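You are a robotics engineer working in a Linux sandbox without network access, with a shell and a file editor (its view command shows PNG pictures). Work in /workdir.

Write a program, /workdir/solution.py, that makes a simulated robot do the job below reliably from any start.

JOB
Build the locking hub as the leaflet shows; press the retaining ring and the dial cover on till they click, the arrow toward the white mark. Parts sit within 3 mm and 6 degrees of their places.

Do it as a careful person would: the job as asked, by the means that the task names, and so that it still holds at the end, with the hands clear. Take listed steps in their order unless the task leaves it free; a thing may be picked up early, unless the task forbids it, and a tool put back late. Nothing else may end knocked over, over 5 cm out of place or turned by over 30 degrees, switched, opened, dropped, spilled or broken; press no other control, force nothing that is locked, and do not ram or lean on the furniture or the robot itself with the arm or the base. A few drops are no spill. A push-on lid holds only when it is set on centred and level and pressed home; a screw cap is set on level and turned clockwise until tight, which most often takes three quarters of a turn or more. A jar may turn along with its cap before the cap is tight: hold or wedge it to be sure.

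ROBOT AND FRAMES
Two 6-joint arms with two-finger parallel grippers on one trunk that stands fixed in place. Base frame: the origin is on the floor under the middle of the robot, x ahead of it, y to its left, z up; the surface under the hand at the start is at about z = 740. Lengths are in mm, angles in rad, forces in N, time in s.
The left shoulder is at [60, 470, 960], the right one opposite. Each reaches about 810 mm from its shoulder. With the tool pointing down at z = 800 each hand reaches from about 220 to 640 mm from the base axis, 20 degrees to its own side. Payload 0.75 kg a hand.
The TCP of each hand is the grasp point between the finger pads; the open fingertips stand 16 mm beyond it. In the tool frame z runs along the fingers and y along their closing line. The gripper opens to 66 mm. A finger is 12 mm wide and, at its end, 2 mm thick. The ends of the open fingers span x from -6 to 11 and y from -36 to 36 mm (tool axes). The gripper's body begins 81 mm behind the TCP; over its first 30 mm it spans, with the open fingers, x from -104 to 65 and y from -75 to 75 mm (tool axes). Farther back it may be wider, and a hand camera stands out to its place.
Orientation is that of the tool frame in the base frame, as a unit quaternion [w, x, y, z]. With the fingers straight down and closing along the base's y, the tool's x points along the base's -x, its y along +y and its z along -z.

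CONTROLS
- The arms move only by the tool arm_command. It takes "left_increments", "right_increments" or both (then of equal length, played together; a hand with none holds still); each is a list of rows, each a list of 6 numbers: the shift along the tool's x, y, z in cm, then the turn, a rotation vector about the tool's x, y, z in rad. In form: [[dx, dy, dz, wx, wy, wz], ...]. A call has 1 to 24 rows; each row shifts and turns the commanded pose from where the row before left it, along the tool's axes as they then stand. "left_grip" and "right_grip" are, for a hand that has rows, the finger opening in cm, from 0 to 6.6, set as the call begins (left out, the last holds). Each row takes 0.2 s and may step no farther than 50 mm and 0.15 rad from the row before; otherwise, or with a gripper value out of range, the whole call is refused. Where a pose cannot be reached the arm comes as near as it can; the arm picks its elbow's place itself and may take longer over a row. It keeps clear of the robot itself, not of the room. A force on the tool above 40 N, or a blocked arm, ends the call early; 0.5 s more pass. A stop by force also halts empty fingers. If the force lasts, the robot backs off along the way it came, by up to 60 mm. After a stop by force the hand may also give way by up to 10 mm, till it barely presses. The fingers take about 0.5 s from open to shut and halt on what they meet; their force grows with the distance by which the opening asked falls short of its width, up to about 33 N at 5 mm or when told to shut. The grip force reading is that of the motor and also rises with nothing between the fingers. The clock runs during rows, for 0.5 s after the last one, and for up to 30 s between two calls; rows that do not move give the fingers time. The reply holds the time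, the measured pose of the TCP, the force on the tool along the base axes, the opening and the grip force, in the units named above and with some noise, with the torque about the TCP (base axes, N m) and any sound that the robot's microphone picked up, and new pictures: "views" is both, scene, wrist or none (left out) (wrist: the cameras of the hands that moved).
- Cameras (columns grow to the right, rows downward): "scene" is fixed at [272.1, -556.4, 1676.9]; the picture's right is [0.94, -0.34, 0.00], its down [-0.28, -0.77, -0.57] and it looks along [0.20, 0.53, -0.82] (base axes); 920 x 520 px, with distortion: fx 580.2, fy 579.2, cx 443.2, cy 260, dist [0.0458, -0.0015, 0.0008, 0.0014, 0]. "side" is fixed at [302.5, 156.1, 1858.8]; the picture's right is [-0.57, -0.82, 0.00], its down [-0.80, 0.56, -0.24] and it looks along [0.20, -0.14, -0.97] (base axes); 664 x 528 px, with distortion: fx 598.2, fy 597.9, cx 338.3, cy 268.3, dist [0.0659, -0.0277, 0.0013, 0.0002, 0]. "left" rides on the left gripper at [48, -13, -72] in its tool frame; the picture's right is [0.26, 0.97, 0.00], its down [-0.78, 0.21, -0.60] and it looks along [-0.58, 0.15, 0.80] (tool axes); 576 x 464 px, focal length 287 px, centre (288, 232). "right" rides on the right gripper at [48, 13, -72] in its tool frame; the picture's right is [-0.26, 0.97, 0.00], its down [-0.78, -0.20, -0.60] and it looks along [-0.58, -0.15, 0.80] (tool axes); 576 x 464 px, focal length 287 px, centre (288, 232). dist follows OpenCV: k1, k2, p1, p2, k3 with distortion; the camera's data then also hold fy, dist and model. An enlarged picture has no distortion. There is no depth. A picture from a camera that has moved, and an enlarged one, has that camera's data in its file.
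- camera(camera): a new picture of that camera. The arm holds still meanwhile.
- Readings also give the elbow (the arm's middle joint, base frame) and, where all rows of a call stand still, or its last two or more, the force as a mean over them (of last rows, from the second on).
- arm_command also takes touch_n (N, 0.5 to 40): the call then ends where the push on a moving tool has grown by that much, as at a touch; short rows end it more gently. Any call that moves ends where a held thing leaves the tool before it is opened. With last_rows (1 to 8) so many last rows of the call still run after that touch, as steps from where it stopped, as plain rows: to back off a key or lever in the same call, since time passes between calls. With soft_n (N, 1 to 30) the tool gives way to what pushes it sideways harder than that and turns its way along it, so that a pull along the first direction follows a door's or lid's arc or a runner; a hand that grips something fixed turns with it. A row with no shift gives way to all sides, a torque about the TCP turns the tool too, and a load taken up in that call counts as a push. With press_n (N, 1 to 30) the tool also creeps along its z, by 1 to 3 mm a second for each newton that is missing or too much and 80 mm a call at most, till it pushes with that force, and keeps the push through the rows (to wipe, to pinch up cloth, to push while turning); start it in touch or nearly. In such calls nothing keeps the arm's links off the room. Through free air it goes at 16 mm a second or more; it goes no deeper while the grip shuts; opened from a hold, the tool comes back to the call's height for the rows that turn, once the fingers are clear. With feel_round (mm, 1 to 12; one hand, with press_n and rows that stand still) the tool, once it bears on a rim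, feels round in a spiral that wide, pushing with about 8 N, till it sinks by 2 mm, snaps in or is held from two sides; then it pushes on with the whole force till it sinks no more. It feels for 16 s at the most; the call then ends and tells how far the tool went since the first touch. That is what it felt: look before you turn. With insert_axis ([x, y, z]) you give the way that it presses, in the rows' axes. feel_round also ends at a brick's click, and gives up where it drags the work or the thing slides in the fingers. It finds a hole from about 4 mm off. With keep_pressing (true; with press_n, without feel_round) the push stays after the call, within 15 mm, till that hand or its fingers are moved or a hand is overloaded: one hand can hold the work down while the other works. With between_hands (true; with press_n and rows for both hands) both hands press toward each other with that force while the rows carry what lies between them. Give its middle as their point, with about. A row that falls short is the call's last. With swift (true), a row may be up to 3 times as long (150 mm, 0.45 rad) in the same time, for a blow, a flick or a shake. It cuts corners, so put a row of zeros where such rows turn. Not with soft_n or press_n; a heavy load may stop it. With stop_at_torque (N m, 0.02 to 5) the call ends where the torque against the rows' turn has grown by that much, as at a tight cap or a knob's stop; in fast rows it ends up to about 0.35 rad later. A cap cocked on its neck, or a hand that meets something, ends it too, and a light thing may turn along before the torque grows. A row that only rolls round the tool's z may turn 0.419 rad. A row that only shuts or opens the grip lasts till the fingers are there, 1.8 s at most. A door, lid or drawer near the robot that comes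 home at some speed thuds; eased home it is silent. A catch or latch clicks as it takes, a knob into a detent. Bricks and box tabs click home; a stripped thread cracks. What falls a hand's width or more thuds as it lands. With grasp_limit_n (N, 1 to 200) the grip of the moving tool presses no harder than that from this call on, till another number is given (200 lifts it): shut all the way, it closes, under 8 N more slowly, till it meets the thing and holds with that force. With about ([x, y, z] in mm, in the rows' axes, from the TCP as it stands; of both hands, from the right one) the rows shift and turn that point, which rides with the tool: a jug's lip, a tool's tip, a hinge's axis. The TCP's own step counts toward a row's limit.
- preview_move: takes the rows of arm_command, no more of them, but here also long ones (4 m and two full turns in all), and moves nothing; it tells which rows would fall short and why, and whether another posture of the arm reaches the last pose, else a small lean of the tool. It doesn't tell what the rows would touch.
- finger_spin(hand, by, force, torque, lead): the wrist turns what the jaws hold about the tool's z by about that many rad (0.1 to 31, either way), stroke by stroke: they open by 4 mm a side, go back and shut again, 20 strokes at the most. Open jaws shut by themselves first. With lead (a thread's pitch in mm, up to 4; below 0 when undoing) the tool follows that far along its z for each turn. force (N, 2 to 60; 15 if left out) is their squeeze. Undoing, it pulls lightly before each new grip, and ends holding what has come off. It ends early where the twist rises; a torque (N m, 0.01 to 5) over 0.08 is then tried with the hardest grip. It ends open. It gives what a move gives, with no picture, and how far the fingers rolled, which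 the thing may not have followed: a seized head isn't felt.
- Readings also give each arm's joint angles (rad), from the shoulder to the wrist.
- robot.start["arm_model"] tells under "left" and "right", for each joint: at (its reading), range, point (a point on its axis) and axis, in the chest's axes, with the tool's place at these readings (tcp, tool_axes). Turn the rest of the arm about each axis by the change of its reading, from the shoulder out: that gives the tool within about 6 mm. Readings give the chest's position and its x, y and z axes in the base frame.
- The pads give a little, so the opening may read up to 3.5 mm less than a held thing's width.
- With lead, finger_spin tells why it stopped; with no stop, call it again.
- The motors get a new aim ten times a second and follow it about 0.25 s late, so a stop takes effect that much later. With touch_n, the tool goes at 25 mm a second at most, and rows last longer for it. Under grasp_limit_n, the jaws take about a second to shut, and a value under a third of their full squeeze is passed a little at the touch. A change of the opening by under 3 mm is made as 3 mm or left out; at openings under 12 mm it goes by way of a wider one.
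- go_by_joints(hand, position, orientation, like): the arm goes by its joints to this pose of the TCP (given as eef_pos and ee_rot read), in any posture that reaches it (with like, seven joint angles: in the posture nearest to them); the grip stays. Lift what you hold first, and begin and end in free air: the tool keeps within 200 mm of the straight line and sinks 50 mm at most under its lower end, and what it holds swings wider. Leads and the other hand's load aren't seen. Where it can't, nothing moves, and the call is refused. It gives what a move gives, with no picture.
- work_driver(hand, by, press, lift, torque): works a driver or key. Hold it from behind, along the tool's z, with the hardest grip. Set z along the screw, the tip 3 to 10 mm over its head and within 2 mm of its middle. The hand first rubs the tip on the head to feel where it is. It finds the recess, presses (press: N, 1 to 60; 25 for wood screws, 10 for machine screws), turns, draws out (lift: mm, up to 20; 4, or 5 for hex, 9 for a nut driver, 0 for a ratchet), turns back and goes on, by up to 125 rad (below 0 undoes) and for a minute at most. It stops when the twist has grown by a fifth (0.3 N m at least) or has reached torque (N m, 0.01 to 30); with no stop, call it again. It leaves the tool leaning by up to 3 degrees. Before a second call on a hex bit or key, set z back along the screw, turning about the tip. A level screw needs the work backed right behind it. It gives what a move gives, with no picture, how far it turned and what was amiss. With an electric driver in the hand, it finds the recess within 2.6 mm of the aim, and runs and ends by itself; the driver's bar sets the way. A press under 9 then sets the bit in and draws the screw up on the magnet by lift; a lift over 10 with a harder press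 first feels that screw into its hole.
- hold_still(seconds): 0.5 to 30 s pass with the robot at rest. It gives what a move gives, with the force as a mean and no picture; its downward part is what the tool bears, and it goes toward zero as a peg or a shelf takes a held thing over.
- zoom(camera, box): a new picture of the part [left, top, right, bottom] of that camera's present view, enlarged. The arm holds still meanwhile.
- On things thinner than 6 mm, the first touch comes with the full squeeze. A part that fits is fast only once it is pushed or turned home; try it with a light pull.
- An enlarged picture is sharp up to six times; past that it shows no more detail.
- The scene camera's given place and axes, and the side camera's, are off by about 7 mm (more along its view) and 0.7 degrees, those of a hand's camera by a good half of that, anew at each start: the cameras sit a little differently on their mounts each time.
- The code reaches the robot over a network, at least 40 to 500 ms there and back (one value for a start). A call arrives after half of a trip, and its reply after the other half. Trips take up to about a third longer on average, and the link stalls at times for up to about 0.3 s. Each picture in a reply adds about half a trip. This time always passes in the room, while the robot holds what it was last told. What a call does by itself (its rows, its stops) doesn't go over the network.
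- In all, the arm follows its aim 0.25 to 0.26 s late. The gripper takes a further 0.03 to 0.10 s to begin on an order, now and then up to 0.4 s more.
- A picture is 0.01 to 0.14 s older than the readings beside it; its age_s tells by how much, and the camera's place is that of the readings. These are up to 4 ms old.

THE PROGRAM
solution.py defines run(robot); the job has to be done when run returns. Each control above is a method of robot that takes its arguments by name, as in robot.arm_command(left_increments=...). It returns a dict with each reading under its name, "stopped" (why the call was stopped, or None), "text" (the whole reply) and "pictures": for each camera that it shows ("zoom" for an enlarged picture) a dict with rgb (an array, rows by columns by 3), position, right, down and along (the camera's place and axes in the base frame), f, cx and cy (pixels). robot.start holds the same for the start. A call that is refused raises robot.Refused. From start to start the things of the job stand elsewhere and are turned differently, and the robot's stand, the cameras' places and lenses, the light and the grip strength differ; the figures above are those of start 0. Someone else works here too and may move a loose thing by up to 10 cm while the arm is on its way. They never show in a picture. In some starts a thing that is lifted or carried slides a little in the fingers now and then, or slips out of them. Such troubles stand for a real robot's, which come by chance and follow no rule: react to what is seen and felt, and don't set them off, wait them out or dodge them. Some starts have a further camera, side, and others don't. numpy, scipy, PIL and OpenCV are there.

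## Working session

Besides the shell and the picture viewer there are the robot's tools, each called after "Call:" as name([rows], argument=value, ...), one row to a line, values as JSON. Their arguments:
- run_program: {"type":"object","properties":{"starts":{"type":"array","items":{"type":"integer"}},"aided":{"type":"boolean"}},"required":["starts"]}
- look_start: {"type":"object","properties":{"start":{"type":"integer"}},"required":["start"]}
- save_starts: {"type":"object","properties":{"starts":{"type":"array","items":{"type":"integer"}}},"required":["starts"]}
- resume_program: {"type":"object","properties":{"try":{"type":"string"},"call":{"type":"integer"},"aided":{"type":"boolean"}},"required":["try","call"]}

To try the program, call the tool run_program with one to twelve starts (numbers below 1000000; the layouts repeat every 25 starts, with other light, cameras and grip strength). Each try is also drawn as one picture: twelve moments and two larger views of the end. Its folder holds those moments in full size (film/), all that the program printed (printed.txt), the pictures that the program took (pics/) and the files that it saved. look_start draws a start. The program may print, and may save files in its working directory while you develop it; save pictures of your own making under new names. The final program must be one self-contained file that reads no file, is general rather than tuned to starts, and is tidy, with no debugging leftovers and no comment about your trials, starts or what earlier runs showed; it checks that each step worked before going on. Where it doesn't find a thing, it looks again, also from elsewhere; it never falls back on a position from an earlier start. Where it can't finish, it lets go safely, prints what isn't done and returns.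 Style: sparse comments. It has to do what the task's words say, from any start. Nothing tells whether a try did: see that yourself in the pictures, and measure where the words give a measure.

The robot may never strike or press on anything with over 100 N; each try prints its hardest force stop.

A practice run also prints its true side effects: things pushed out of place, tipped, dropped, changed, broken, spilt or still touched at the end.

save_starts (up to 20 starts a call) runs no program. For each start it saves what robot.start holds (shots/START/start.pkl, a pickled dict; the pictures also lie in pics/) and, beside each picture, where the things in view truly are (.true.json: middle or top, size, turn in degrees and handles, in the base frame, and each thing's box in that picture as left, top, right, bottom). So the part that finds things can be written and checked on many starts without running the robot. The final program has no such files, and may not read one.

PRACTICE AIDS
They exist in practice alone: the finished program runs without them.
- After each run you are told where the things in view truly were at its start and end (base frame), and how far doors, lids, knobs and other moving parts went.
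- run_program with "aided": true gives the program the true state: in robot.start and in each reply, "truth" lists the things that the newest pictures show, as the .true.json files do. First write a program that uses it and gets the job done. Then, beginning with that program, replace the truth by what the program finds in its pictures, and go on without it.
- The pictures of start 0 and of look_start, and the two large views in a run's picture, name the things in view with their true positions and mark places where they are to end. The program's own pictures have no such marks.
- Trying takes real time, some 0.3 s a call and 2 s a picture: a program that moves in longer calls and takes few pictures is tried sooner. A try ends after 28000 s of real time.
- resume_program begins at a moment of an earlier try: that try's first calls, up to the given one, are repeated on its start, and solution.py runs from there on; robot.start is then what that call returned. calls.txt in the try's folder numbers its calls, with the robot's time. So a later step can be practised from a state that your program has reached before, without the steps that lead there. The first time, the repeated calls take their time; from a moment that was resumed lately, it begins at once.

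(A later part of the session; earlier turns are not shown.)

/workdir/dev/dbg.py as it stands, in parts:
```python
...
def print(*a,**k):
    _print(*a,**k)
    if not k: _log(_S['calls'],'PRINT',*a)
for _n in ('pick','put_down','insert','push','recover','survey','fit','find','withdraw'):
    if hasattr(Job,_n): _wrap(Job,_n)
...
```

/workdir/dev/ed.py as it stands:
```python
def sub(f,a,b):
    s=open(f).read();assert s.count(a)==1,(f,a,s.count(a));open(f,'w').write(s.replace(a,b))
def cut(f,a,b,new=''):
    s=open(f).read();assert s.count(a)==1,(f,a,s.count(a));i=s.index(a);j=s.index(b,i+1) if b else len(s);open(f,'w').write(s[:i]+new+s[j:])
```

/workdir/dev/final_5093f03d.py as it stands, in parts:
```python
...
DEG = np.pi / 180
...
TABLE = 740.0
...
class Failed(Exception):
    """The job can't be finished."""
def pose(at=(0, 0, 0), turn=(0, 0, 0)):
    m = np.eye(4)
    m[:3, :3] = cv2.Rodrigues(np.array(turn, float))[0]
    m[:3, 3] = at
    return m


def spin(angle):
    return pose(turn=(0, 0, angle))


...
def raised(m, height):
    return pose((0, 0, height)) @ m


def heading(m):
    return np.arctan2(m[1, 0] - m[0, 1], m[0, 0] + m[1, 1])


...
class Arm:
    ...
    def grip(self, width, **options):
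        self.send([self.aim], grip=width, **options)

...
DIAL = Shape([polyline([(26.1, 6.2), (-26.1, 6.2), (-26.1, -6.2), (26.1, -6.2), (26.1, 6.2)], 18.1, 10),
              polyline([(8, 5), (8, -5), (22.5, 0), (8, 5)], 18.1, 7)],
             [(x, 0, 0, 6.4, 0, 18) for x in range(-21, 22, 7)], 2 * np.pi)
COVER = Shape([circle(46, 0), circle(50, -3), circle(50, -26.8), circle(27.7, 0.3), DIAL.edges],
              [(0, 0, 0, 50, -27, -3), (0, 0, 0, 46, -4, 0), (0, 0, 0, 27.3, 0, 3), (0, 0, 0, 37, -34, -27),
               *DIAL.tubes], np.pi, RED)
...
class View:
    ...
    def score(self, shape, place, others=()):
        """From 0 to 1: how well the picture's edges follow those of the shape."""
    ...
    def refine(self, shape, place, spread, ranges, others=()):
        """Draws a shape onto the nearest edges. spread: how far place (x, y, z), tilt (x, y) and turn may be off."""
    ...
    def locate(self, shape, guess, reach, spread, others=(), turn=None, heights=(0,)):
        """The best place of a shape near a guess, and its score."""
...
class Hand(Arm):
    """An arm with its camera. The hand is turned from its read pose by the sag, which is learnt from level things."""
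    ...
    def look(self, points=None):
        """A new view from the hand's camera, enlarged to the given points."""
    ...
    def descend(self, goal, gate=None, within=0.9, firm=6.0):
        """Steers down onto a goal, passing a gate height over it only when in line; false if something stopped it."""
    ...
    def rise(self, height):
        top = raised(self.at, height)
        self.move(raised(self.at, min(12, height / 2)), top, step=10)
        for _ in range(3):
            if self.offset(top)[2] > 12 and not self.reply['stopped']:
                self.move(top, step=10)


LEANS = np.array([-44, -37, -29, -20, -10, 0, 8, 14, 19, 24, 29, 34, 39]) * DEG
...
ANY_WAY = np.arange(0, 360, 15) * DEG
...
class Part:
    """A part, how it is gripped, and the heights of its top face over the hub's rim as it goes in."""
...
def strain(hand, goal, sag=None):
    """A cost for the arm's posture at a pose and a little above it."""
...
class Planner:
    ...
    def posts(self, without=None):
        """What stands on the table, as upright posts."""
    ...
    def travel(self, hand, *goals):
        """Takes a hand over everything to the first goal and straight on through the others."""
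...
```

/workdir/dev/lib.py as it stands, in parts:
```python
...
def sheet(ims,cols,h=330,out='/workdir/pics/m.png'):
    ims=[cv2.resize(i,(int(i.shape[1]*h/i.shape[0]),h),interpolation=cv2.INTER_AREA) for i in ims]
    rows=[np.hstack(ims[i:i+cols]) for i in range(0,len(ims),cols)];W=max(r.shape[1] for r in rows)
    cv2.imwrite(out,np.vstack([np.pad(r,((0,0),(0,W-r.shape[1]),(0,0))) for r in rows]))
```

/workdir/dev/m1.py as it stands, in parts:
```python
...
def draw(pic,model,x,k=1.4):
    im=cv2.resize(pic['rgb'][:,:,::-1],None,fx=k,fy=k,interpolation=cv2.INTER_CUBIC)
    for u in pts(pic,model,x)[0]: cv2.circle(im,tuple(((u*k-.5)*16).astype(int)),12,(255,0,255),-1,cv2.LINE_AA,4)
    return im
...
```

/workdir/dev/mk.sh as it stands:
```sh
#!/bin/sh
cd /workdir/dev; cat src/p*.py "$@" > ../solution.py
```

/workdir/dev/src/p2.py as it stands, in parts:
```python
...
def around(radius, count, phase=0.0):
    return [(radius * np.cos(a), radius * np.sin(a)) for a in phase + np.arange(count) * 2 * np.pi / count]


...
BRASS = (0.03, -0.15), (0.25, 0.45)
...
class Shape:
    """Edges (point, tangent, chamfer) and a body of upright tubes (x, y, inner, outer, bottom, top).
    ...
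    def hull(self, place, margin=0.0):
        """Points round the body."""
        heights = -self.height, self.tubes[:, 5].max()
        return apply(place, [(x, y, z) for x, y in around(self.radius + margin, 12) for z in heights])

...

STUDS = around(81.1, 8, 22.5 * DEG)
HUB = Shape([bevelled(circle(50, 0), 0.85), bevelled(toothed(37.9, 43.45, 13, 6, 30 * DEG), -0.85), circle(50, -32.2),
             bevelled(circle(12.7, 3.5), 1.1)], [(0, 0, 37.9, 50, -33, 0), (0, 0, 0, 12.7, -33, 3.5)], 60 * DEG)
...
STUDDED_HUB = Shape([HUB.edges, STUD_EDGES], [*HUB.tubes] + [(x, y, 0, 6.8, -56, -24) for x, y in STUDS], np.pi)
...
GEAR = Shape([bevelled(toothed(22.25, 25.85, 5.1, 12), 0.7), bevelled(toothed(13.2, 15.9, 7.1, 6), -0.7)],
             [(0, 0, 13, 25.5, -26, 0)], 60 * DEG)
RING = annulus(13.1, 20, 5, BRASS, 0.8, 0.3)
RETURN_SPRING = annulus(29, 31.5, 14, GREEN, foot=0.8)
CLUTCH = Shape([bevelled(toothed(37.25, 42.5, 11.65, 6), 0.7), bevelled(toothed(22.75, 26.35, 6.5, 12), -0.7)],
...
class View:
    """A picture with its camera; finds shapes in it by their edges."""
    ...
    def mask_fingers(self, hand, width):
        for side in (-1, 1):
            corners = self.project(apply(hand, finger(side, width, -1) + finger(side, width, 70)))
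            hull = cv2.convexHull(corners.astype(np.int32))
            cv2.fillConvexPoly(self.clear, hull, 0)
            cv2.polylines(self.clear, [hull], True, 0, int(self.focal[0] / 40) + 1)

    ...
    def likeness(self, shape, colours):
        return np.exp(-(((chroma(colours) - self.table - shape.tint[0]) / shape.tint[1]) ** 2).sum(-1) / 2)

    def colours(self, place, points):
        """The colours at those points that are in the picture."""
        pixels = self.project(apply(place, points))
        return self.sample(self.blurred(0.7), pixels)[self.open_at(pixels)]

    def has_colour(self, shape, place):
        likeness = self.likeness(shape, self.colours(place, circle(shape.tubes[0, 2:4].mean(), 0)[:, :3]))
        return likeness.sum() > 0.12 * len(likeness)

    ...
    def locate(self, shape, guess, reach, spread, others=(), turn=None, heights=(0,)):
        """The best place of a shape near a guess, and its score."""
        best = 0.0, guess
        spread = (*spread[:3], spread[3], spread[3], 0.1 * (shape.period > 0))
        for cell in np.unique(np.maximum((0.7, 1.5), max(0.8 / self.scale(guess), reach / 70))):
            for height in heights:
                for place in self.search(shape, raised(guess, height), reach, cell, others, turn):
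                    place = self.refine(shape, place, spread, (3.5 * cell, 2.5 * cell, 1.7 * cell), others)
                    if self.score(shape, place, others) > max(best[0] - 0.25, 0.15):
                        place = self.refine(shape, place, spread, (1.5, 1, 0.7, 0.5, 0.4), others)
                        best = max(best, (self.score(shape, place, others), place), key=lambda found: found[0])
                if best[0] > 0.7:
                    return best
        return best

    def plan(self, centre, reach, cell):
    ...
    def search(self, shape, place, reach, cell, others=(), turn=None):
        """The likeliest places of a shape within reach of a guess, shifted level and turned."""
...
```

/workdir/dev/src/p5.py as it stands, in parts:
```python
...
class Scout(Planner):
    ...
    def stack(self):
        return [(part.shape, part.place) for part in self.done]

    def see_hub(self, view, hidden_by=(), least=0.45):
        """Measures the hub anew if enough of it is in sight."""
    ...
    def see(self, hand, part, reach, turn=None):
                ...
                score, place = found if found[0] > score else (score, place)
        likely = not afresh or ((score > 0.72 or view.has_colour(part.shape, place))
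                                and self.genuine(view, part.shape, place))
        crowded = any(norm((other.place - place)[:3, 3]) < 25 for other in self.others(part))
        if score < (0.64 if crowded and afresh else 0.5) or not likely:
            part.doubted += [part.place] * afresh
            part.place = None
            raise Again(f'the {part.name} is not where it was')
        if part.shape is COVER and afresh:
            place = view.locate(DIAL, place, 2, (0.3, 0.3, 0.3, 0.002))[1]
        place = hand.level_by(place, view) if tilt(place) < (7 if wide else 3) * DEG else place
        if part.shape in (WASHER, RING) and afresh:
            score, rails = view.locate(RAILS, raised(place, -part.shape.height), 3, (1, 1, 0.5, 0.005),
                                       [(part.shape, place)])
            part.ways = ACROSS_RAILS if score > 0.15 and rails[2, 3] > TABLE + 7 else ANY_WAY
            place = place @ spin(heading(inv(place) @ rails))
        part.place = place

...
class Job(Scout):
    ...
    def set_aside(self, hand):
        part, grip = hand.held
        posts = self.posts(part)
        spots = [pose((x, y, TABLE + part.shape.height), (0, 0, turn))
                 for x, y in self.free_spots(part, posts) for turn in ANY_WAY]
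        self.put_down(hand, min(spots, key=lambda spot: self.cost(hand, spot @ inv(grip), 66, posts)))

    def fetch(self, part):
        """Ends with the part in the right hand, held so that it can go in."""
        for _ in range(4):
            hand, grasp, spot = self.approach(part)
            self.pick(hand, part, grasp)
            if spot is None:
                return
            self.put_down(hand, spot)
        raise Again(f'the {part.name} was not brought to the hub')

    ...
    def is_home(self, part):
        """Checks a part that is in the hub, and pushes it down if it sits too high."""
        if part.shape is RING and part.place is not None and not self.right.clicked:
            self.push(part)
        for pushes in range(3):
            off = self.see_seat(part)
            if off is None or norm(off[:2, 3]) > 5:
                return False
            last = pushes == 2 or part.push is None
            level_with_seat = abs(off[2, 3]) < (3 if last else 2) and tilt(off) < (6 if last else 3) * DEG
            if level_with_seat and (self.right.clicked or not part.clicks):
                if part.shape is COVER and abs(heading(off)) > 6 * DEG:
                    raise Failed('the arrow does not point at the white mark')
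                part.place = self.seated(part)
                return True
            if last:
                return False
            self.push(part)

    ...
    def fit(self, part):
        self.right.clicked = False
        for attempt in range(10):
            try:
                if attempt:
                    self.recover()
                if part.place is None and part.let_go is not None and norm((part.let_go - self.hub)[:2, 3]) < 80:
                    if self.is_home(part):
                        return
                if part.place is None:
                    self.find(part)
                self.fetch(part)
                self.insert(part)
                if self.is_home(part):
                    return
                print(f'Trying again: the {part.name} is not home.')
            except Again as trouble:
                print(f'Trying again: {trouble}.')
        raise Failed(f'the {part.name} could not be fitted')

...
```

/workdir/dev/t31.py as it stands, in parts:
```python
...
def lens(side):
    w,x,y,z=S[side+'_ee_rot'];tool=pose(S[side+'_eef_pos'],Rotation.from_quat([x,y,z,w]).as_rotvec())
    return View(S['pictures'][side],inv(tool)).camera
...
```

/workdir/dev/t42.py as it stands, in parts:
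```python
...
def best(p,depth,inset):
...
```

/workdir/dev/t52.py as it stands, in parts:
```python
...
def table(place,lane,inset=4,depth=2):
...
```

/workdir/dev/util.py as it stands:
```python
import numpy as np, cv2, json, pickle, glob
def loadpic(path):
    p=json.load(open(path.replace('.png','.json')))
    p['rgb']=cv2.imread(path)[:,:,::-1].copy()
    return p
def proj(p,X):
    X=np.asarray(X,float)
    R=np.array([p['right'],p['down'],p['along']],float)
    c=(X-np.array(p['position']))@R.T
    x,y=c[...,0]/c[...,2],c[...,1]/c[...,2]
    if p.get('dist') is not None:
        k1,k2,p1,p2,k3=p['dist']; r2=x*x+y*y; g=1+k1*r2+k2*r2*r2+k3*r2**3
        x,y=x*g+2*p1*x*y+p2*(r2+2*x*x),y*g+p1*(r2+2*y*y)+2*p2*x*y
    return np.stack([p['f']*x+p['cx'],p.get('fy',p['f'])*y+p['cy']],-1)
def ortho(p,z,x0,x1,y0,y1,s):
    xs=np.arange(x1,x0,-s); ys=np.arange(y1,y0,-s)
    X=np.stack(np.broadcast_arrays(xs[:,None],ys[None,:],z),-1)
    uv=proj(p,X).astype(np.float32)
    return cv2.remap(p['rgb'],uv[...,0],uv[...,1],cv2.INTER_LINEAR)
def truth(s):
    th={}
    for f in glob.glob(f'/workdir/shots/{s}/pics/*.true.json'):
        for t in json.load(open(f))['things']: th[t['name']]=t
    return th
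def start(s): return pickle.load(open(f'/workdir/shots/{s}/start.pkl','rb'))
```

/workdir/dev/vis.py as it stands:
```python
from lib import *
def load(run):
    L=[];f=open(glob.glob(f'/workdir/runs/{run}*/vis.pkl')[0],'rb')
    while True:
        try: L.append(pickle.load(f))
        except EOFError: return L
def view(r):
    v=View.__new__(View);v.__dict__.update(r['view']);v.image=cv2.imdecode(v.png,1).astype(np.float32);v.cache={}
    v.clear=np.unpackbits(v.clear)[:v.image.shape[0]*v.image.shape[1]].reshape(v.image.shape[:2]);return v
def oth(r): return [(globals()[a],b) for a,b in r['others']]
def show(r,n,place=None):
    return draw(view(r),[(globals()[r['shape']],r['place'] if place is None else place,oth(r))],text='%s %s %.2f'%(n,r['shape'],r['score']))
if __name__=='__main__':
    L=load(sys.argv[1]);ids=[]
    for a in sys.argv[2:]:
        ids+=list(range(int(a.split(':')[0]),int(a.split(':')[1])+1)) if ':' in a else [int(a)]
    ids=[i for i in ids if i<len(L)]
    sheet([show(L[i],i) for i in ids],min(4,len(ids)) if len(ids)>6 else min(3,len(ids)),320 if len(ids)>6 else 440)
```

View /workdir/dev/m1074.png

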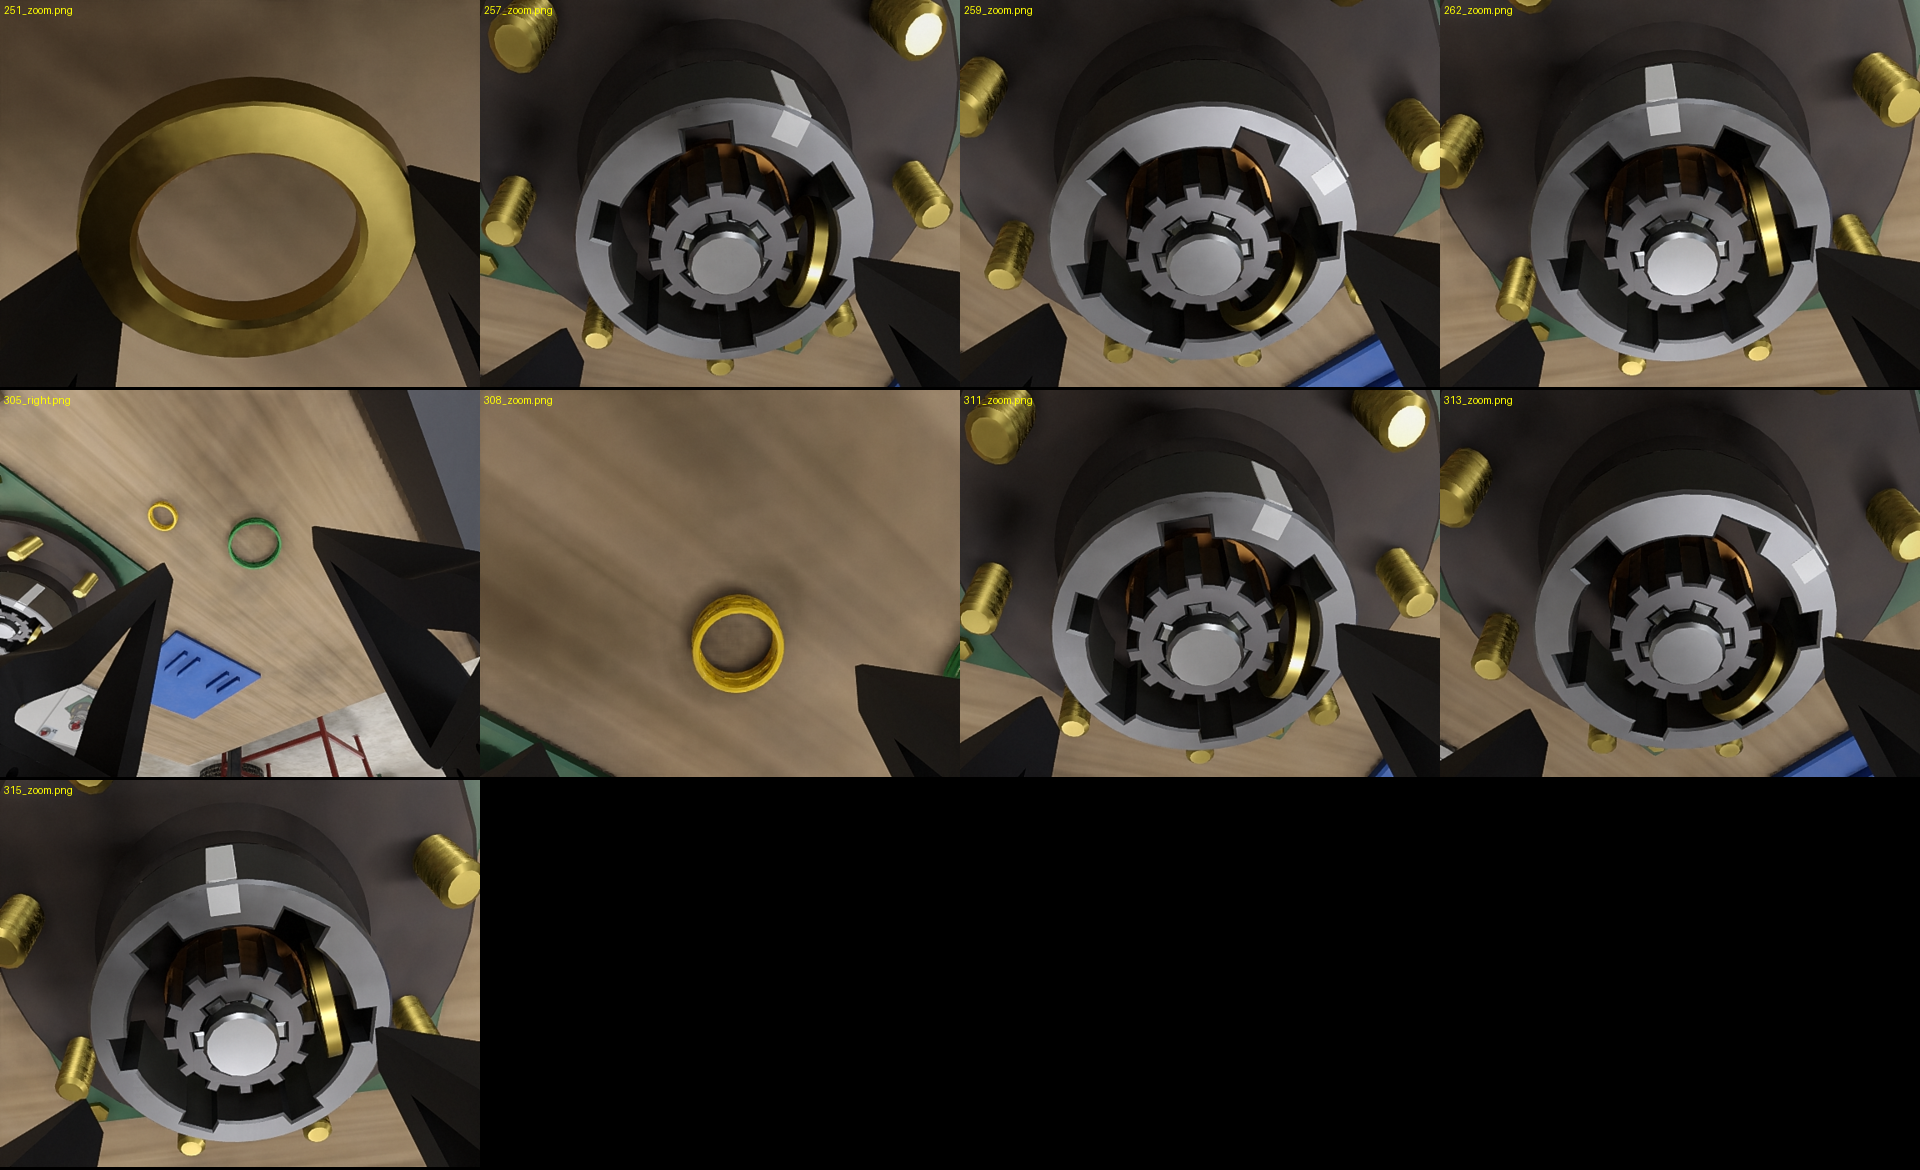

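```bash
cd /workdir/dev; cat lib.py; cat > t58.py <<'E'
from vis import *
import os
rows=[]
for f in sorted(glob.glob('/workdir/runs/0[5-8]*/vis.pkl'))[-85:]:
    run=f.split('/')[-2]
    for i,r in enumerate(load(run)):
        if r['shape']=='COVER' and r['score']>0.5 and r['k'].get('turn') is not None:
            v=view(r); m=r['place']
            s,n=v.locate(DIAL,m,2,(0.3,0.3,0.3,0.002),turn=0.6)
            s2,n2=v.locate(DIAL,m@spin(0.27),2,(0.3,0.3,0.3,0.002),turn=0.6)
            d=heading(inv(m)@n)/DEG; d2=heading(inv(m)@n2)/DEG
            rows.append((s,v.score(DIAL,m),d,d2,norm((n-m)[:3,3])))
            if abs(d)>1.5 or abs(d2)>1.5: print(run,i,r['reach'],'%.2f dial before %.2f after %.2f %.2f d %.1f %.1f'%(r['score'],v.score(DIAL,m),s,s2,d,d2),flush=True)
R=np.array(rows); print(len(R)); print(np.percentile(abs(R),[1,10,50,90,99],axis=0))
E
timeout 570 python3 t58.py
```

```text
import glob,os,sys,time
sys.path.insert(0,'/workdir/dev')
from util import loadpic,truth,start,json,pickle
for _f in sorted(glob.glob('/workdir/dev/src/p*.py')): exec(compile(open(_f).read(),_f,'exec'))
np.set_printoptions(precision=2,suppress=True,linewidth=170)
def draw(v,items,k=1.0,text=''):
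    im=cv2.resize(np.clip(v.image,0,255).astype(np.uint8)[:,:,::-1],None,fx=k,fy=k,interpolation=cv2.INTER_CUBIC).copy()
    for n,(sh,pl,oth) in enumerate(items):
        for u in v.project(apply(pl,sh.edges[v.shown(sh,pl,oth),:3])): cv2.circle(im,tuple((((u+.5)*k-.5)*16).astype(int)),16,[(255,0,255),(255,255,0),(0,0,255)][n%3],-1,cv2.LINE_AA,4)
    cv2.putText(im,text,(4,16),0,.5,(0,0,0),3);cv2.putText(im,text,(4,16),0,.5,(255,255,255),1)
    return im
def sheet(ims,cols,h=330,out='/workdir/pics/m.png'):
    ims=[cv2.resize(i,(int(i.shape[1]*h/i.shape[0]),h),interpolation=cv2.INTER_AREA) for i in ims]
    rows=[np.hstack(ims[i:i+cols]) for i in range(0,len(ims),cols)];W=max(r.shape[1] for r in rows)
    cv2.imwrite(out,np.vstack([np.pad(r,((0,0),(0,W-r.shape[1]),(0,0))) for r in rows]))
056_start323 176 4 0.81 dial before 0.62 after 0.62 0.41 d -0.2 -1.8
056_start323 177 4 0.81 dial before 0.51 after 0.45 0.45 d 4.2 4.2
056_start323 181 4 0.80 dial before 0.56 after 0.42 0.42 d 0.0 -1.9
057_start321 18 4 0.70 dial before 0.43 after 0.43 0.42 d -0.2 1.5
059_start321 7 4 0.74 dial before 0.33 after 0.35 0.37 d -4.8 -4.2
059_start321 9 4 0.74 dial before 0.38 after 0.44 0.42 d -1.7 -3.7
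062_start404 184 7 0.64 dial before 0.45 after 0.57 0.56 d -2.4 -0.7
062_start407 176 45 0.71 dial before 0.58 after 0.75 0.75 d 2.5 2.4
062_start407 177 7 0.58 dial before 0.39 after 0.71 0.71 d 3.8 3.7
062_start407 178 4 0.53 dial before 0.38 after 0.70 0.71 d 4.8 4.8
062_start410 151 4 0.72 dial before 0.53 after 0.49 0.48 d 0.1 2.8
062_start410 155 4 0.68 dial before 0.48 after 0.51 0.52 d -3.4 -0.5
062_start416 159 7 0.71 dial before 0.50 after 0.73 0.73 d 3.5 3.5
062_start416 160 4 0.66 dial before 0.44 after 0.74 0.74 d 3.9 3.9
062_start421 148 4 0.73 dial before 0.52 after 0.49 0.39 d -0.3 3.3
063_start421 14 4 0.75 dial before 0.52 after 0.39 0.53 d 3.4 -0.1
064_start421 7 4 0.76 dial before 0.44 after 0.40 0.45 d -3.9 -4.0
064_start421 9 4 0.74 dial before 0.43 after 0.43 0.39 d -3.7 -0.2
064_start421 11 4 0.69 dial before 0.48 after 0.46 0.42 d -1.0 -1.5
069_start1031 150 4 0.71 dial before 0.55 after 0.43 0.51 d -2.9 0.0
069_start1031 152 4 0.69 dial before 0.59 after 0.45 0.51 d -2.3 -0.3
069_start502 151 45 0.70 dial before 0.54 after 0.76 0.76 d -5.6 -5.7
069_start502 152 7 0.69 dial before 0.52 after 0.72 0.72 d -5.1 -5.2
069_start502 153 4 0.65 dial before 0.41 after 0.66 0.67 d -5.9 -5.8
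069_start503 147 4 0.73 dial before 0.49 after 0.45 0.56 d 3.6 0.1
069_start509 149 4 0.61 dial before 0.56 after 0.52 0.54 d 0.2 -1.8
069_start511 162 45 0.74 dial before 0.53 after 0.58 0.58 d 3.1 3.1
069_start511 164 4 0.68 dial before 0.54 after 0.60 0.60 d 1.7 1.6
069_start511 166 4 0.75 dial before 0.53 after 0.66 0.65 d -2.5 -2.6
069_start511 168 4 0.75 dial before 0.54 after 0.65 0.65 d -1.9 -2.0
069_start511 170 4 0.75 dial before 0.55 after 0.62 0.62 d -1.6 -1.6
070_start502 156 45 0.70 dial before 0.57 after 0.75 0.75 d -5.0 -5.0
070_start502 157 7 0.68 dial before 0.50 after 0.72 0.72 d -5.4 -5.4
070_start502 158 4 0.65 dial before 0.43 after 0.68 0.67 d -6.1 -6.1
070_start510 137 4 0.73 dial before 0.55 after 0.51 0.40 d 0.2 -2.5
070_start513 127 4 0.78 dial before 0.60 after 0.61 0.47 d 0.1 3.0
070_start516 174 7 0.62 dial before 0.30 after 0.75 0.76 d 3.7 3.6
070_start516 175 4 0.61 dial before 0.34 after 0.75 0.75 d 2.5 2.4
070_start517 205 4 0.74 dial before 0.48 after 0.53 0.41 d -0.4 4.2
070_start519 166 4 0.70 dial before 0.55 after 0.58 0.45 d 0.2 3.7
070_start520 161 4 0.75 dial before 0.59 after 0.74 0.74 d -1.6 -1.6
070_start520 167 7 0.81 dial before 0.64 after 0.74 0.75 d -1.6 -1.6
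070_start520 168 4 0.76 dial before 0.57 after 0.69 0.69 d -1.6 -1.6
070_start521 153 4 0.79 dial before 0.49 after 0.50 0.46 d 0.1 -2.8
070_start521 155 4 0.78 dial before 0.48 after 0.44 0.42 d -4.0 -3.1
070_start521 157 4 0.76 dial before 0.47 after 0.43 0.42 d -4.0 -0.0
074_start1041 166 4 0.71 dial before 0.57 after 0.42 0.55 d -3.6 -0.1
074_start1048 151 4 0.68 dial before 0.52 after 0.48 0.59 d 2.6 -0.0
074_start1057 163 7 0.62 dial before 0.48 after 0.72 0.72 d 1.5 1.4
074_start1057 164 4 0.59 dial before 0.44 after 0.68 0.68 d 1.9 1.9
074_start602 145 45 0.74 dial before 0.61 after 0.72 0.72 d -4.3 -4.2
074_start602 146 7 0.73 dial before 0.56 after 0.71 0.71 d -4.2 -4.3
074_start602 147 4 0.68 dial before 0.45 after 0.71 0.70 d -4.0 -4.0
074_start604 152 7 0.65 dial before 0.43 after 0.56 0.57 d -2.9 -3.1
074_start604 153 4 0.66 dial before 0.45 after 0.58 0.55 d -0.4 -2.6
074_start604 154 4 0.71 dial before 0.46 after 0.33 0.57 d -2.8 -0.3
074_start604 160 4 0.70 dial before 0.62 after 0.75 0.75 d 1.8 1.8
074_start605 153 4 0.72 dial before 0.54 after 0.59 0.53 d -1.0 -3.2
074_start606 183 4 0.67 dial before 0.59 after 0.58 0.48 d -0.1 -2.5
074_start606 186 4 0.68 dial before 0.57 after 0.44 0.57 d 4.3 -0.0
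074_start607 169 7 0.62 dial before 0.53 after 0.68 0.68 d 2.1 2.2
074_start607 170 4 0.64 dial before 0.54 after 0.72 0.72 d 2.5 2.4
076_start611 159 7 0.73 dial before 0.60 after 0.64 0.64 d 1.6 1.5
076_start611 160 4 0.69 dial before 0.54 after 0.62 0.62 d 2.0 2.0
076_start611 161 4 0.70 dial before 0.48 after 0.56 0.56 d 2.0 2.0
076_start611 162 4 0.75 dial before 0.53 after 0.58 0.58 d -2.3 -2.3
076_start611 164 4 0.77 dial before 0.55 after 0.62 0.59 d -1.6 -2.1
076_start611 166 4 0.76 dial before 0.58 after 0.62 0.64 d -2.3 0.3
076_start616 174 7 0.69 dial before 0.41 after 0.80 0.80 d 3.2 3.2
076_start616 175 4 0.65 dial before 0.35 after 0.75 0.75 d 3.5 3.5
076_start618 151 4 0.75 dial before 0.57 after 0.52 0.45 d -0.0 2.7
076_start619 163 4 0.71 dial before 0.57 after 0.45 0.57 d 3.8 -0.2
076_start620 161 7 0.76 dial before 0.60 after 0.74 0.74 d -1.5 -1.5
076_start620 162 4 0.71 dial before 0.53 after 0.70 0.70 d -1.8 -1.8
076_start621 142 4 0.73 dial before 0.50 after 0.52 0.44 d -0.5 -2.0
076_start621 146 4 0.69 dial before 0.48 after 0.48 0.40 d -0.5 -3.0
077_start614 174 4 0.74 dial before 0.52 after 0.58 0.59 d 1.8 1.8
077_start614 175 4 0.74 dial before 0.44 after 0.51 0.51 d 2.1 2.1
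077_start614 180 4 0.79 dial before 0.58 after 0.64 0.64 d -1.5 -1.3
086_start1071 157 4 0.74 dial before 0.43 after 0.52 0.47 d -1.3 -2.9
086_start1071 161 4 0.70 dial before 0.47 after 0.42 0.41 d -2.8 -2.7
568
[[0.4  0.37 0.   0.   0.04]
 [0.51 0.48 0.02 0.02 0.1 ]
 [0.64 0.62 0.14 0.16 0.5 ]
 [0.76 0.75 1.56 1.6  1.55]
 [0.81 0.81 4.87 4.83 1.95]]
```

```bash
cd /workdir/dev; cat > t58.py <<'E'
from vis import *
import os
rows=[]
def scan(v,m,turn=0.6): return max((m@spin(a) for a in np.arange(-turn,turn,0.01)),key=lambda m:v.score(DIAL,m))
for f in sorted(glob.glob('/workdir/runs/0[5-8]*/vis.pkl'))[-85:]:
    run=f.split('/')[-2]
    for i,r in enumerate(load(run)):
        if r['shape']=='COVER' and r['score']>0.5 and r['k'].get('turn') is not None:
            v=view(r); m=r['place']; t=time.time()
            n=scan(v,m@spin(0.275)); t=time.time()-t
            sp=r['spread']; n2=v.refine(COVER,n,(*sp[:3],sp[3],sp[3],0.1),(1,0.7,0.5,0.4),oth(r))
            d=heading(inv(m)@n)/DEG; d2=heading(inv(m)@n2)/DEG
            rows.append((v.score(DIAL,n),v.score(DIAL,m),d,d2,norm((n2-m)[:3,3]),t))
            if abs(d)>1.5 or abs(d2)>1.5: print(run,i,r['reach'],'%.2f>%.2f dial %.2f>%.2f %.2f d %.1f %.1f'%(r['score'],v.score(COVER,n2,oth(r)),v.score(DIAL,m),v.score(DIAL,n),v.score(DIAL,n2),d,d2),flush=True)
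R=np.array(rows); print(len(R)); print(np.percentile(abs(R),[1,10,50,90,99],axis=0))
E
timeout 570 python3 t58.py
```

```text
069_start511 162 45 0.74>0.76 dial 0.53>0.57 0.57 d 2.6 2.3
069_start511 166 4 0.75>0.75 dial 0.53>0.61 0.53 d -2.0 -0.1
069_start511 168 4 0.75>0.77 dial 0.54>0.61 0.61 d -2.0 -1.6
076_start611 160 4 0.69>0.69 dial 0.54>0.57 0.56 d 3.2 4.1
076_start611 161 4 0.70>0.71 dial 0.48>0.51 0.49 d 2.6 3.2
077_start614 174 4 0.74>0.74 dial 0.52>0.56 0.53 d 2.6 0.5
077_start614 175 4 0.74>0.74 dial 0.44>0.49 0.46 d 2.0 0.8
077_start614 178 4 0.76>0.76 dial 0.57>0.58 0.54 d 1.4 2.5
086_start1074 178 4 0.78>0.78 dial 0.68>0.69 0.66 d 2.0 1.1
568
[[0.37 0.37 0.29 0.   0.   0.03]
 [0.49 0.48 0.29 0.01 0.01 0.04]
 [0.63 0.62 0.29 0.06 0.02 0.04]
 [0.75 0.75 0.86 0.2  0.04 0.04]
 [0.81 0.81 2.01 1.37 0.09 0.04]]
```

```bash
cd /workdir/dev; cat > t59.py <<'E'
from vis import *
import os,collections
rows=collections.defaultdict(list)
A=np.arange(-np.pi,np.pi,0.01)
for f in sorted(glob.glob('/workdir/runs/0[5-8]*/vis.pkl'))[-85:]:
    run=f.split('/')[-2];L=load(run)
    for i,r in enumerate(L):
        if r['shape']=='DIAL': m=r['guess'];ref=r['place'];kind='afresh'
        elif r['shape']=='COVER' and r['score']>0.5 and r['k'].get('turn') is not None: m=ref=r['place'];kind=(r['reach'],r['k']['turn'])
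        else: continue
        v=view(r); S=np.array([v.score(DIAL,m@spin(a)) for a in A]); d=abs((A-heading(inv(m)@ref)+np.pi)%(2*np.pi)-np.pi)
        right,flip,other=S[d<0.1].max(),S[d>np.pi-0.15].max(),S[(d>0.15)&(d<np.pi-0.15)].max()
        rows[kind].append((right,right-flip,right-other))
        if right-flip<0.06 or right-other<0.1: print(run,i,kind,'%.2f %.2f %.2f'%(right,flip,other),flush=True)
for k,R in rows.items(): print(k,len(R),np.percentile(R,[0,10,50],axis=0).T.tolist().__repr__()[:0],np.percentile(R,[0,10,50],axis=0).T.round(2).tolist())
E
timeout 570 python3 t59.py
```

```text
062_start1019 157 (4, 0.06) 0.53 0.48 0.22
afresh 78  [[0.59, 0.63, 0.7], [0.22, 0.24, 0.29], [0.28, 0.3, 0.36]]
(45, 0.2) 78  [[0.53, 0.58, 0.68], [0.18, 0.23, 0.29], [0.11, 0.27, 0.37]]
(7, 0.05) 79  [[0.3, 0.5, 0.62], [0.13, 0.18, 0.22], [0.12, 0.22, 0.34]]
(4, 0.05) 79  [[0.35, 0.48, 0.6], [0.07, 0.15, 0.2], [0.1, 0.18, 0.34]]
(4, 0.06) 269  [[0.36, 0.46, 0.59], [0.05, 0.17, 0.26], [0.15, 0.24, 0.34]]
(8, 0.1) 63  [[0.63, 0.67, 0.71], [0.2, 0.23, 0.26], [0.34, 0.37, 0.41]]
```

```bash
cd /workdir/dev; cat ed.py; cat > e.py <<'E'
from ed import *
sub('src/p2.py','''            for height in heights:
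                for place in self.search(shape, raised(guess, height), reach, cell, others, turn):
''','''            for height in heights:
                if best[0] > 0.7:
                    break
                for place in self.search(shape, raised(guess, height), reach, cell, others, turn):
''')
sub('src/p2.py','''                if best[0] > 0.7:
                    return best
        return best
''','''        if shape is COVER and best[0] > 0.4:
            place = self.refine(shape, self.by_dial(best[1]), spread, (1, 0.7, 0.5, 0.4), others)
            return self.score(shape, place, others), place
        return best

    def by_dial(self, place):
        """The cover's place with its heading taken from the dial alone, since round edges fit at any heading."""
        angles = np.arange(0, 2 * np.pi, 0.01)
        return place @ spin(max(angles, key=lambda angle: self.score(DIAL, place @ spin(angle)) + 0.04 * np.cos(angle)))
''')
sub('src/p5.py','''        if part.shape is COVER and afresh:
            place = view.locate(DIAL, place, 2, (0.3, 0.3, 0.3, 0.002))[1]
''','')
sub('src/p5.py','''            last = pushes == 2 or part.push is None
''','''            if part.shape is COVER and abs(heading(off)) > (6 if self.right.clicked else 4) * DEG:
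                if self.right.clicked:
                    raise Failed('the arrow does not point at the white mark')
                return False
            last = pushes == 2 or part.push is None
''')
sub('src/p5.py','''                if part.shape is COVER and abs(heading(off)) > 6 * DEG:
                    raise Failed('the arrow does not point at the white mark')
''','')
sub('src/p2.py','''STUDS = around(''','''def on_edge(shape):
    """A flat ring as it stands on edge along x; only its top shows."""
    radius, half, a = shape.radius, shape.height / 2, np.linspace(-1.3, 1.3, 30)
    arcs = [np.c_[radius * np.sin(a), y + 0 * a, radius * (np.cos(a) - 1), np.cos(a), 0 * a, -np.sin(a), 0 * a]
            for y in (-half, half)]
    tubes = [(0, 0, 0, half, -2 * radius, -1)] + [(x, 0, 0, half, -radius - 1, -radius) for x in (half - radius, radius - half)]
    return Shape(arcs, tubes, np.pi, shape.tint)


STUDS = around(''')
E
python3 e.py; cat > t60.py <<'E'
from vis import *
from PIL import Image
D='../runs/085_start1074/pics/'
def V(n):
    d=json.load(open(D+n+'_zoom.json')); d['rgb']=np.array(Image.open(D+n+'_zoom.png').convert('RGB')); return View(d)
def P(m): return '%s tilt %s yaw %.1f'%(m[:3,3].round(1),(m[:2,2]/DEG).round(1),heading(m)/DEG)
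st=pickle.load(open(sorted(glob.glob('../runs/086_start1074/state_*'))[0],'rb'))
class R: pass
r=R(); r.start=st['start']; h=Hand(r,'right'); mount=st['hands']['right']['mount']
S=on_edge(RING)
def finds(v,hub):
    others=[(HUB,hub),(GEAR,raised(hub,-3))]
    F=sorted((v.locate(S,hub@spin(a)@pose((0,29,8)),5,(2,2,1,0.03),others,turn=0.15) for a in ANY_WAY),key=lambda f:-f[0])
    return F
def brass(v,m):
    a=np.linspace(-.8,.8,15); return v.likeness(S,v.colours(m,np.c_[20*np.sin(a),0*a,20*np.cos(a)-20])).mean()
ims=[]
for n in ('257','259','262','311','313','315'):
    v=V(n); at=v.camera@inv(h.lens.camera)@pose(-mount); v.mask_fingers(at,66); v.table=h.table
    s,hub=v.locate(STUDDED_HUB,pose((560,-150,827),(0,0,np.pi)),25,(8,8,8,.1),turn=0.1,heights=(0,8,-8)); t=time.time()
    F=finds(v,hub); print(n,'hub %.2f'%s,[round(float(f[0]),2) for f in F[:5]],P(inv(hub)@F[0][1]),'%.1fs'%(time.time()-t),v.has_colour(S,F[0][1]),round(brass(v,F[0][1]),2))
    ims.append(draw(v,[(S,F[0][1],[(HUB,hub)])]))
sheet(ims[:3],3,400)
neg=[]
for f in sorted(glob.glob('/workdir/runs/07*/vis.pkl'))[:36]:
    for r in load(f.split('/')[-2]):
        if r['shape']=='GEAR' and r['reach']==8:
            v=view(r); F=finds(v,r['others'][0][1]); neg.append((round(float(F[0][0]),2),round(float(max([f[0] for f in F if v.has_colour(S,f[1])],default=0)),2),round(float(max([f[0] for f in F if brass(v,f[1])>.12],default=0)),2))); break
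print(neg)
E
timeout 550 python3 t60.py
```

```text
def sub(f,a,b):
    s=open(f).read();assert s.count(a)==1,(f,a,s.count(a));open(f,'w').write(s.replace(a,b))
def cut(f,a,b,new=''):
    s=open(f).read();assert s.count(a)==1,(f,a,s.count(a));i=s.index(a);j=s.index(b,i+1) if b else len(s);open(f,'w').write(s[:i]+new+s[j:])
257 hub 0.81 [0.7, 0.68, 0.56, 0.51, 0.5] [  4.6 -28.7   7.3] tilt [ 0.3 -0.2] yaw -169.3 1.6s True 0.8
259 hub 0.79 [0.69, 0.67, 0.58, 0.52, 0.4] [  4.5 -28.6   7.4] tilt [ 0.1 -0.8] yaw -169.4 1.6s True 0.85
262 hub 0.86 [0.67, 0.66, 0.62, 0.49, 0.39] [  6.  -28.7   6.8] tilt [-0.6  1.3] yaw -167.6 1.6s True 0.8
311 hub 0.81 [0.67, 0.64, 0.53, 0.52, 0.51] [  4.6 -28.8   7.2] tilt [ 0.3 -0.6] yaw -169.7 1.6s True 0.81
313 hub 0.80 [0.67, 0.67, 0.55, 0.53, 0.42] [  4.5 -28.7   7.3] tilt [ 0.2 -1.3] yaw -169.8 1.7s True 0.84
315 hub 0.86 [0.72, 0.69, 0.6, 0.48, 0.4] [  5.7 -28.8   6.4] tilt [-0.5  1.6] yaw -168.1 1.5s True 0.8
[(0.32, 0.32, 0.32), (0.35, 0.35, 0.35), (0.43, 0.43, 0.43), (0.37, 0.37, 0.37), (0.37, 0.37, 0.37), (0.42, 0.42, 0.42), (0.42, 0.42, 0.42), (0.35, 0.35, 0.35), (0.36, 0.36, 0.36), (0.35, 0.35, 0.35), (0.4, 0.4, 0.4), (0.46, 0.46, 0.46), (0.47, 0.47, 0.47), (0.31, 0.31, 0.31), (0.3, 0.3, 0.3), (0.32, 0.32, 0.32), (0.4, 0.4, 0.4), (0.3, 0.3, 0.3), (0.3, 0.3, 0.3), (0.38, 0.38, 0.38), (0.36, 0.36, 0.36), (0.37, 0.37, 0.37), (0.29, 0.29, 0.29), (0.33, 0.33, 0.33), (0.34, 0.34, 0.34), (0.42, 0.42, 0.42), (0.46, 0.46, 0.46), (0.42, 0.42, 0.42), (0.39, 0.39, 0.39), (0.33, 0.33, 0.33), (0.37, 0.37, 0.37), (0.34, 0.34, 0.34), (0.3, 0.3, 0.3), (0.42, 0.42, 0.42), (0.36, 0.36, 0.36)]
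```

View /workdir/pics/m.png

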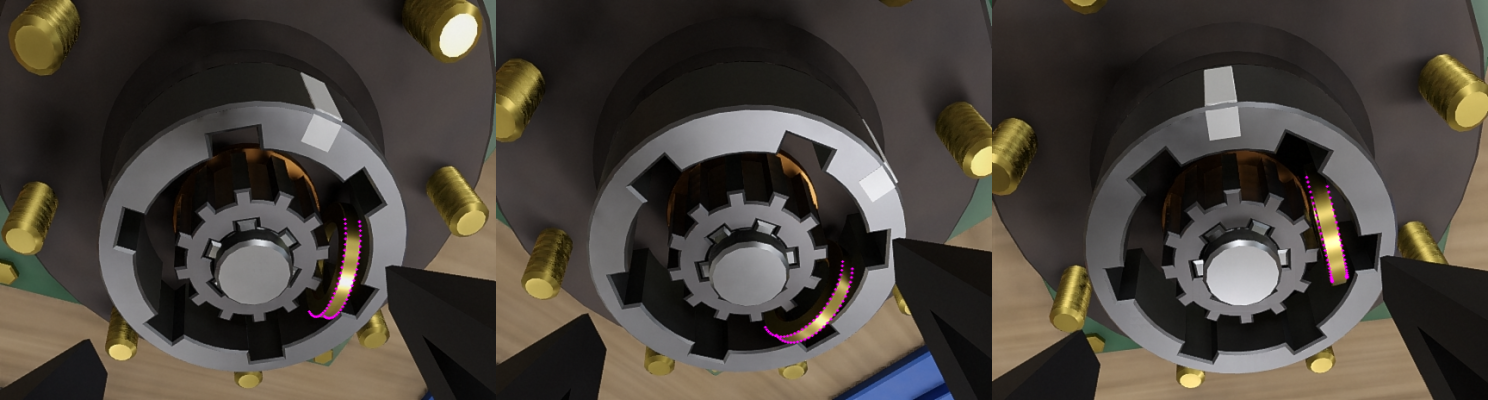

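```bash
cd /workdir/dev; cat > e.py <<'E'
from ed import *
cut('src/p2.py','def on_edge(shape):','STUDS = around(','''def arch(radius, y):
    """The top of an upright circle that lies along x."""
    a = np.linspace(-1.3, 1.3, 30)
    c, s = np.cos(a), np.sin(a)
    return np.c_[radius * s, y + 0 * a, radius * (c - 1), c, 0 * a, -s, 0 * a]


''')
sub('src/p2.py','''RETURN_SPRING = annulus''','''RING_ON_EDGE = Shape([arch(20, -2.5), arch(20, 2.5)], [(x, 0, 0, 2.5, -40, -20) for x in (0, -18, 18)], np.pi, BRASS)
RETURN_SPRING = annulus''')
sub('src/p5.py','''        posts = self.posts(part)
        spots = [pose((x, y, TABLE + part.shape.height), (0, 0, turn))
''','''        posts = self.posts(part)
        slant = pose(turn=(0.4 if part.shape is RING_ON_EDGE else 0, 0, 0))
        spots = [pose((x, y, TABLE + part.shape.height), (0, 0, turn)) @ slant
''')
sub('src/p5.py','''    def fetch(self, part):
''','''    def fish_out(self, part):
        """If the retaining ring stands on edge beside the gear, lifts it out and tips it flat onto the table."""
        hand, others = self.right, [(HUB, self.hub)] + self.stack()
        view = hand.look(HUB.hull(self.hub, 15))
        guesses = [self.hub @ spin(way) @ pose((0, 29, 8)) for way in ANY_WAY]
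        score, place = max((view.locate(RING_ON_EDGE, guess, 5, (2, 2, 1, 0.03), others, 0.15) for guess in guesses),
                           key=lambda found: found[0])
        if score < 0.52:
            return
        ring = Part(part.name, RING_ON_EDGE, 5, 6.5, entry=0, release=0, seat=0)
        grasps = [(aslant, place @ pose(turn=(aslant, 0, 0)) @ ring.grasp(way, lean))
                  for aslant in np.linspace(-0.4, 0.4, 17) for way in (0, np.pi) for lean in LEANS]
        grasp = inv(self.hub) @ min(grasps, key=lambda way: (way[0] / 0.06) ** 2 + 2 * strain(hand, way[1]))[1]
        self.travel(hand, raised(self.hub, 25) @ grasp)
        self.see_hub(hand.look(HUB.hull(self.hub, 15)))
        hand.grip(17)
        hand.descend(self.hub @ grasp, ring.depth)
        hand.held = ring, inv(hand.at) @ place
        hand.grip(0)
        hand.rise(50)
        self.set_aside(hand)

    def fetch(self, part):
''')
sub('src/p5.py','''                    if self.is_home(part):
                        return
                if part.place is None:
''','''                    if self.is_home(part):
                        return
                    if part.place is None and part.shape is RING:
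                        self.fish_out(part)
                if part.place is None:
''')
E
python3 e.py; ls ../runs/086_start1074/*.pkl; cat gear.py; cat resume.txt; sed -n 214,221p ../runs/085_start1074/calls.txt
```

```text
../runs/086_start1074/state_116.pkl
../runs/086_start1074/state_18.pkl
../runs/086_start1074/state_195.pkl
../runs/086_start1074/state_284.pkl
../runs/086_start1074/state_322.pkl
../runs/086_start1074/state_361.pkl
../runs/086_start1074/state_398.pkl
../runs/086_start1074/state_436.pkl
../runs/086_start1074/vis.pkl
_build=Job.build
def _b2(s):
    s.survey(s.fixed_views(), s.parts[1:2])
    _save(s)
    p=s.parts[1]
    for a in range(8):
        try:
            if a: s.recover()
            if p.place is None: s.survey(s.fixed_views(),[p])
            if p.place is None: raise Failed('lost')
            s.fetch(p);print('GOT IT',a);s.right.held=None;s.withdraw=lambda:0;return
        except Again as e: print('again',e)
Job.build=_b2
/workdir/runs/077_start614/state_96.pkl
214 319.0 s arm_command
215 319.1 s zoom
216 322.6 s arm_command
217 323.6 s arm_command
218 325.2 s arm_command
219 327.1 s arm_command
220 328.1 s arm_command
221 328.3 s zoom
```

```bash
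cd /workdir/dev; echo /workdir/runs/086_start1074/state_195.pkl > resume.txt; echo '{"lost":1}' > cfg.json; sed -i "s/for _n in ('pick',/for _n in ('fish_out','pick',/" dbg.py; ./mk.sh dbg.py
```

```text
(no output)
```

Call:
resume_program(try="085_start1074", call=217, aided=true)

```text
start 1074: the program ran to its end; ended at 334 s after 8 calls; force stops 0; side effects: none; picture: runs/087_start1074/film.png
truly, at the start (base frame, mm): thrust washer middle [554.0, 168.0, 762.0], turned -83.0 degrees; drive gear middle [718.0, 142.0, 763.0], turned 70.0 degrees; return spring middle [326.0, -12.0, 747.0], turned 125.0 degrees; dial spring middle [379.0, -107.0, 746.0], turned -16.0 degrees; clutch ring middle [386.0, -303.0, 746.0], turned -173.0 degrees; cam cup middle [510.0, -412.0, 753.0], turned -78.0 degrees; retaining ring middle [564.0, 78.0, 762.0], turned -83.0 degrees; dial cover middle [675.0, -473.0, 766.0], turned 15.0 degrees; parts board middle [613.0, 129.0, 750.0], turned -83.0 degrees
truly, at the end (base frame, mm): thrust washer middle [560.0, -150.0, 797.0], turned -155.0 degrees; drive gear middle [560.0, -150.0, 812.0], turned 89.0 degrees; return spring middle [326.0, -12.0, 747.0], turned 125.0 degrees; dial spring middle [379.0, -107.0, 746.0], turned -16.0 degrees; clutch ring middle [386.0, -303.0, 746.0], turned -173.0 degrees; cam cup middle [510.0, -412.0, 753.0], turned -78.0 degrees; retaining ring middle [556.0, -121.0, 815.0], turned -169.0 degrees; dial cover middle [675.0, -473.0, 766.0], turned 15.0 degrees; leaflet middle [857.0, -124.0, 873.0], turned -92.0 degrees; parts board middle [613.0, 129.0, 750.0], turned -83.0 degrees
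bda found: found[0])
                       ^^^^^^^^^^^^^^^^^^^^^^^^^^^
  File "solution.py", line 1332, in <genexpr>
    score, place = max((view.locate(RING_ON_EDGE, guess, 5, (2, 2, 1, 0.03), others, 0.15) for guess in guesses),
                        ~~~~~~~~~~~^^^^^^^^^^^^^^^^^^^^^^^^^^^^^^^^^^^^^^^^^^^^^^^^^^^^^^^
TypeError: _locate() takes from 5 to 6 positional arguments but 7 were given
```

```bash
cd /workdir/dev; cat > e.py <<'E'
from ed import *
cut('src/p5.py','        guesses = [self.hub @ spin(way) @ pose((0, 29, 8))','        if score < 0.52:\n            return\n        ring','''        finds = [view.locate(RING_ON_EDGE, self.hub @ spin(way) @ pose((0, 29, 8)), 5, (2, 2, 1, 0.03), others,
                             turn=0.15) for way in ANY_WAY]
        score, place = max(finds, key=lambda found: found[0])
''')
E
python3 e.py; ./mk.sh dbg.py
```

```text
(no output)
```

Call:
resume_program(try="085_start1074", call=217, aided=true)

```text
start 1074: the program ran to its end; ended at 798 s after 383 calls; force stops 0; side effects: none; picture: runs/088_start1074/film.png
truly, at the start (base frame, mm): thrust washer middle [554.0, 168.0, 762.0], turned -83.0 degrees; drive gear middle [718.0, 142.0, 763.0], turned 70.0 degrees; return spring middle [326.0, -12.0, 747.0], turned 125.0 degrees; dial spring middle [379.0, -107.0, 746.0], turned -16.0 degrees; clutch ring middle [386.0, -303.0, 746.0], turned -173.0 degrees; cam cup middle [510.0, -412.0, 753.0], turned -78.0 degrees; retaining ring middle [564.0, 78.0, 762.0], turned -83.0 degrees; dial cover middle [675.0, -473.0, 766.0], turned 15.0 degrees; parts board middle [613.0, 129.0, 750.0], turned -83.0 degrees
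truly, at the end (base frame, mm): return spring middle [559.0, -150.0, 802.0], turned 104.0 degrees; dial spring middle [559.0, -150.0, 843.0], turned -19.0 degrees; clutch ring middle [560.0, -150.0, 815.0], turned -150.0 degrees; cam cup middle [560.0, -150.0, 834.0], turned -71.0 degrees; retaining ring middle [560.0, -150.0, 828.0], turned -171.0 degrees; dial cover middle [560.0, -150.0, 848.0], turned -90.0 degrees
Trying again: the return spring is not in the fingers.
```

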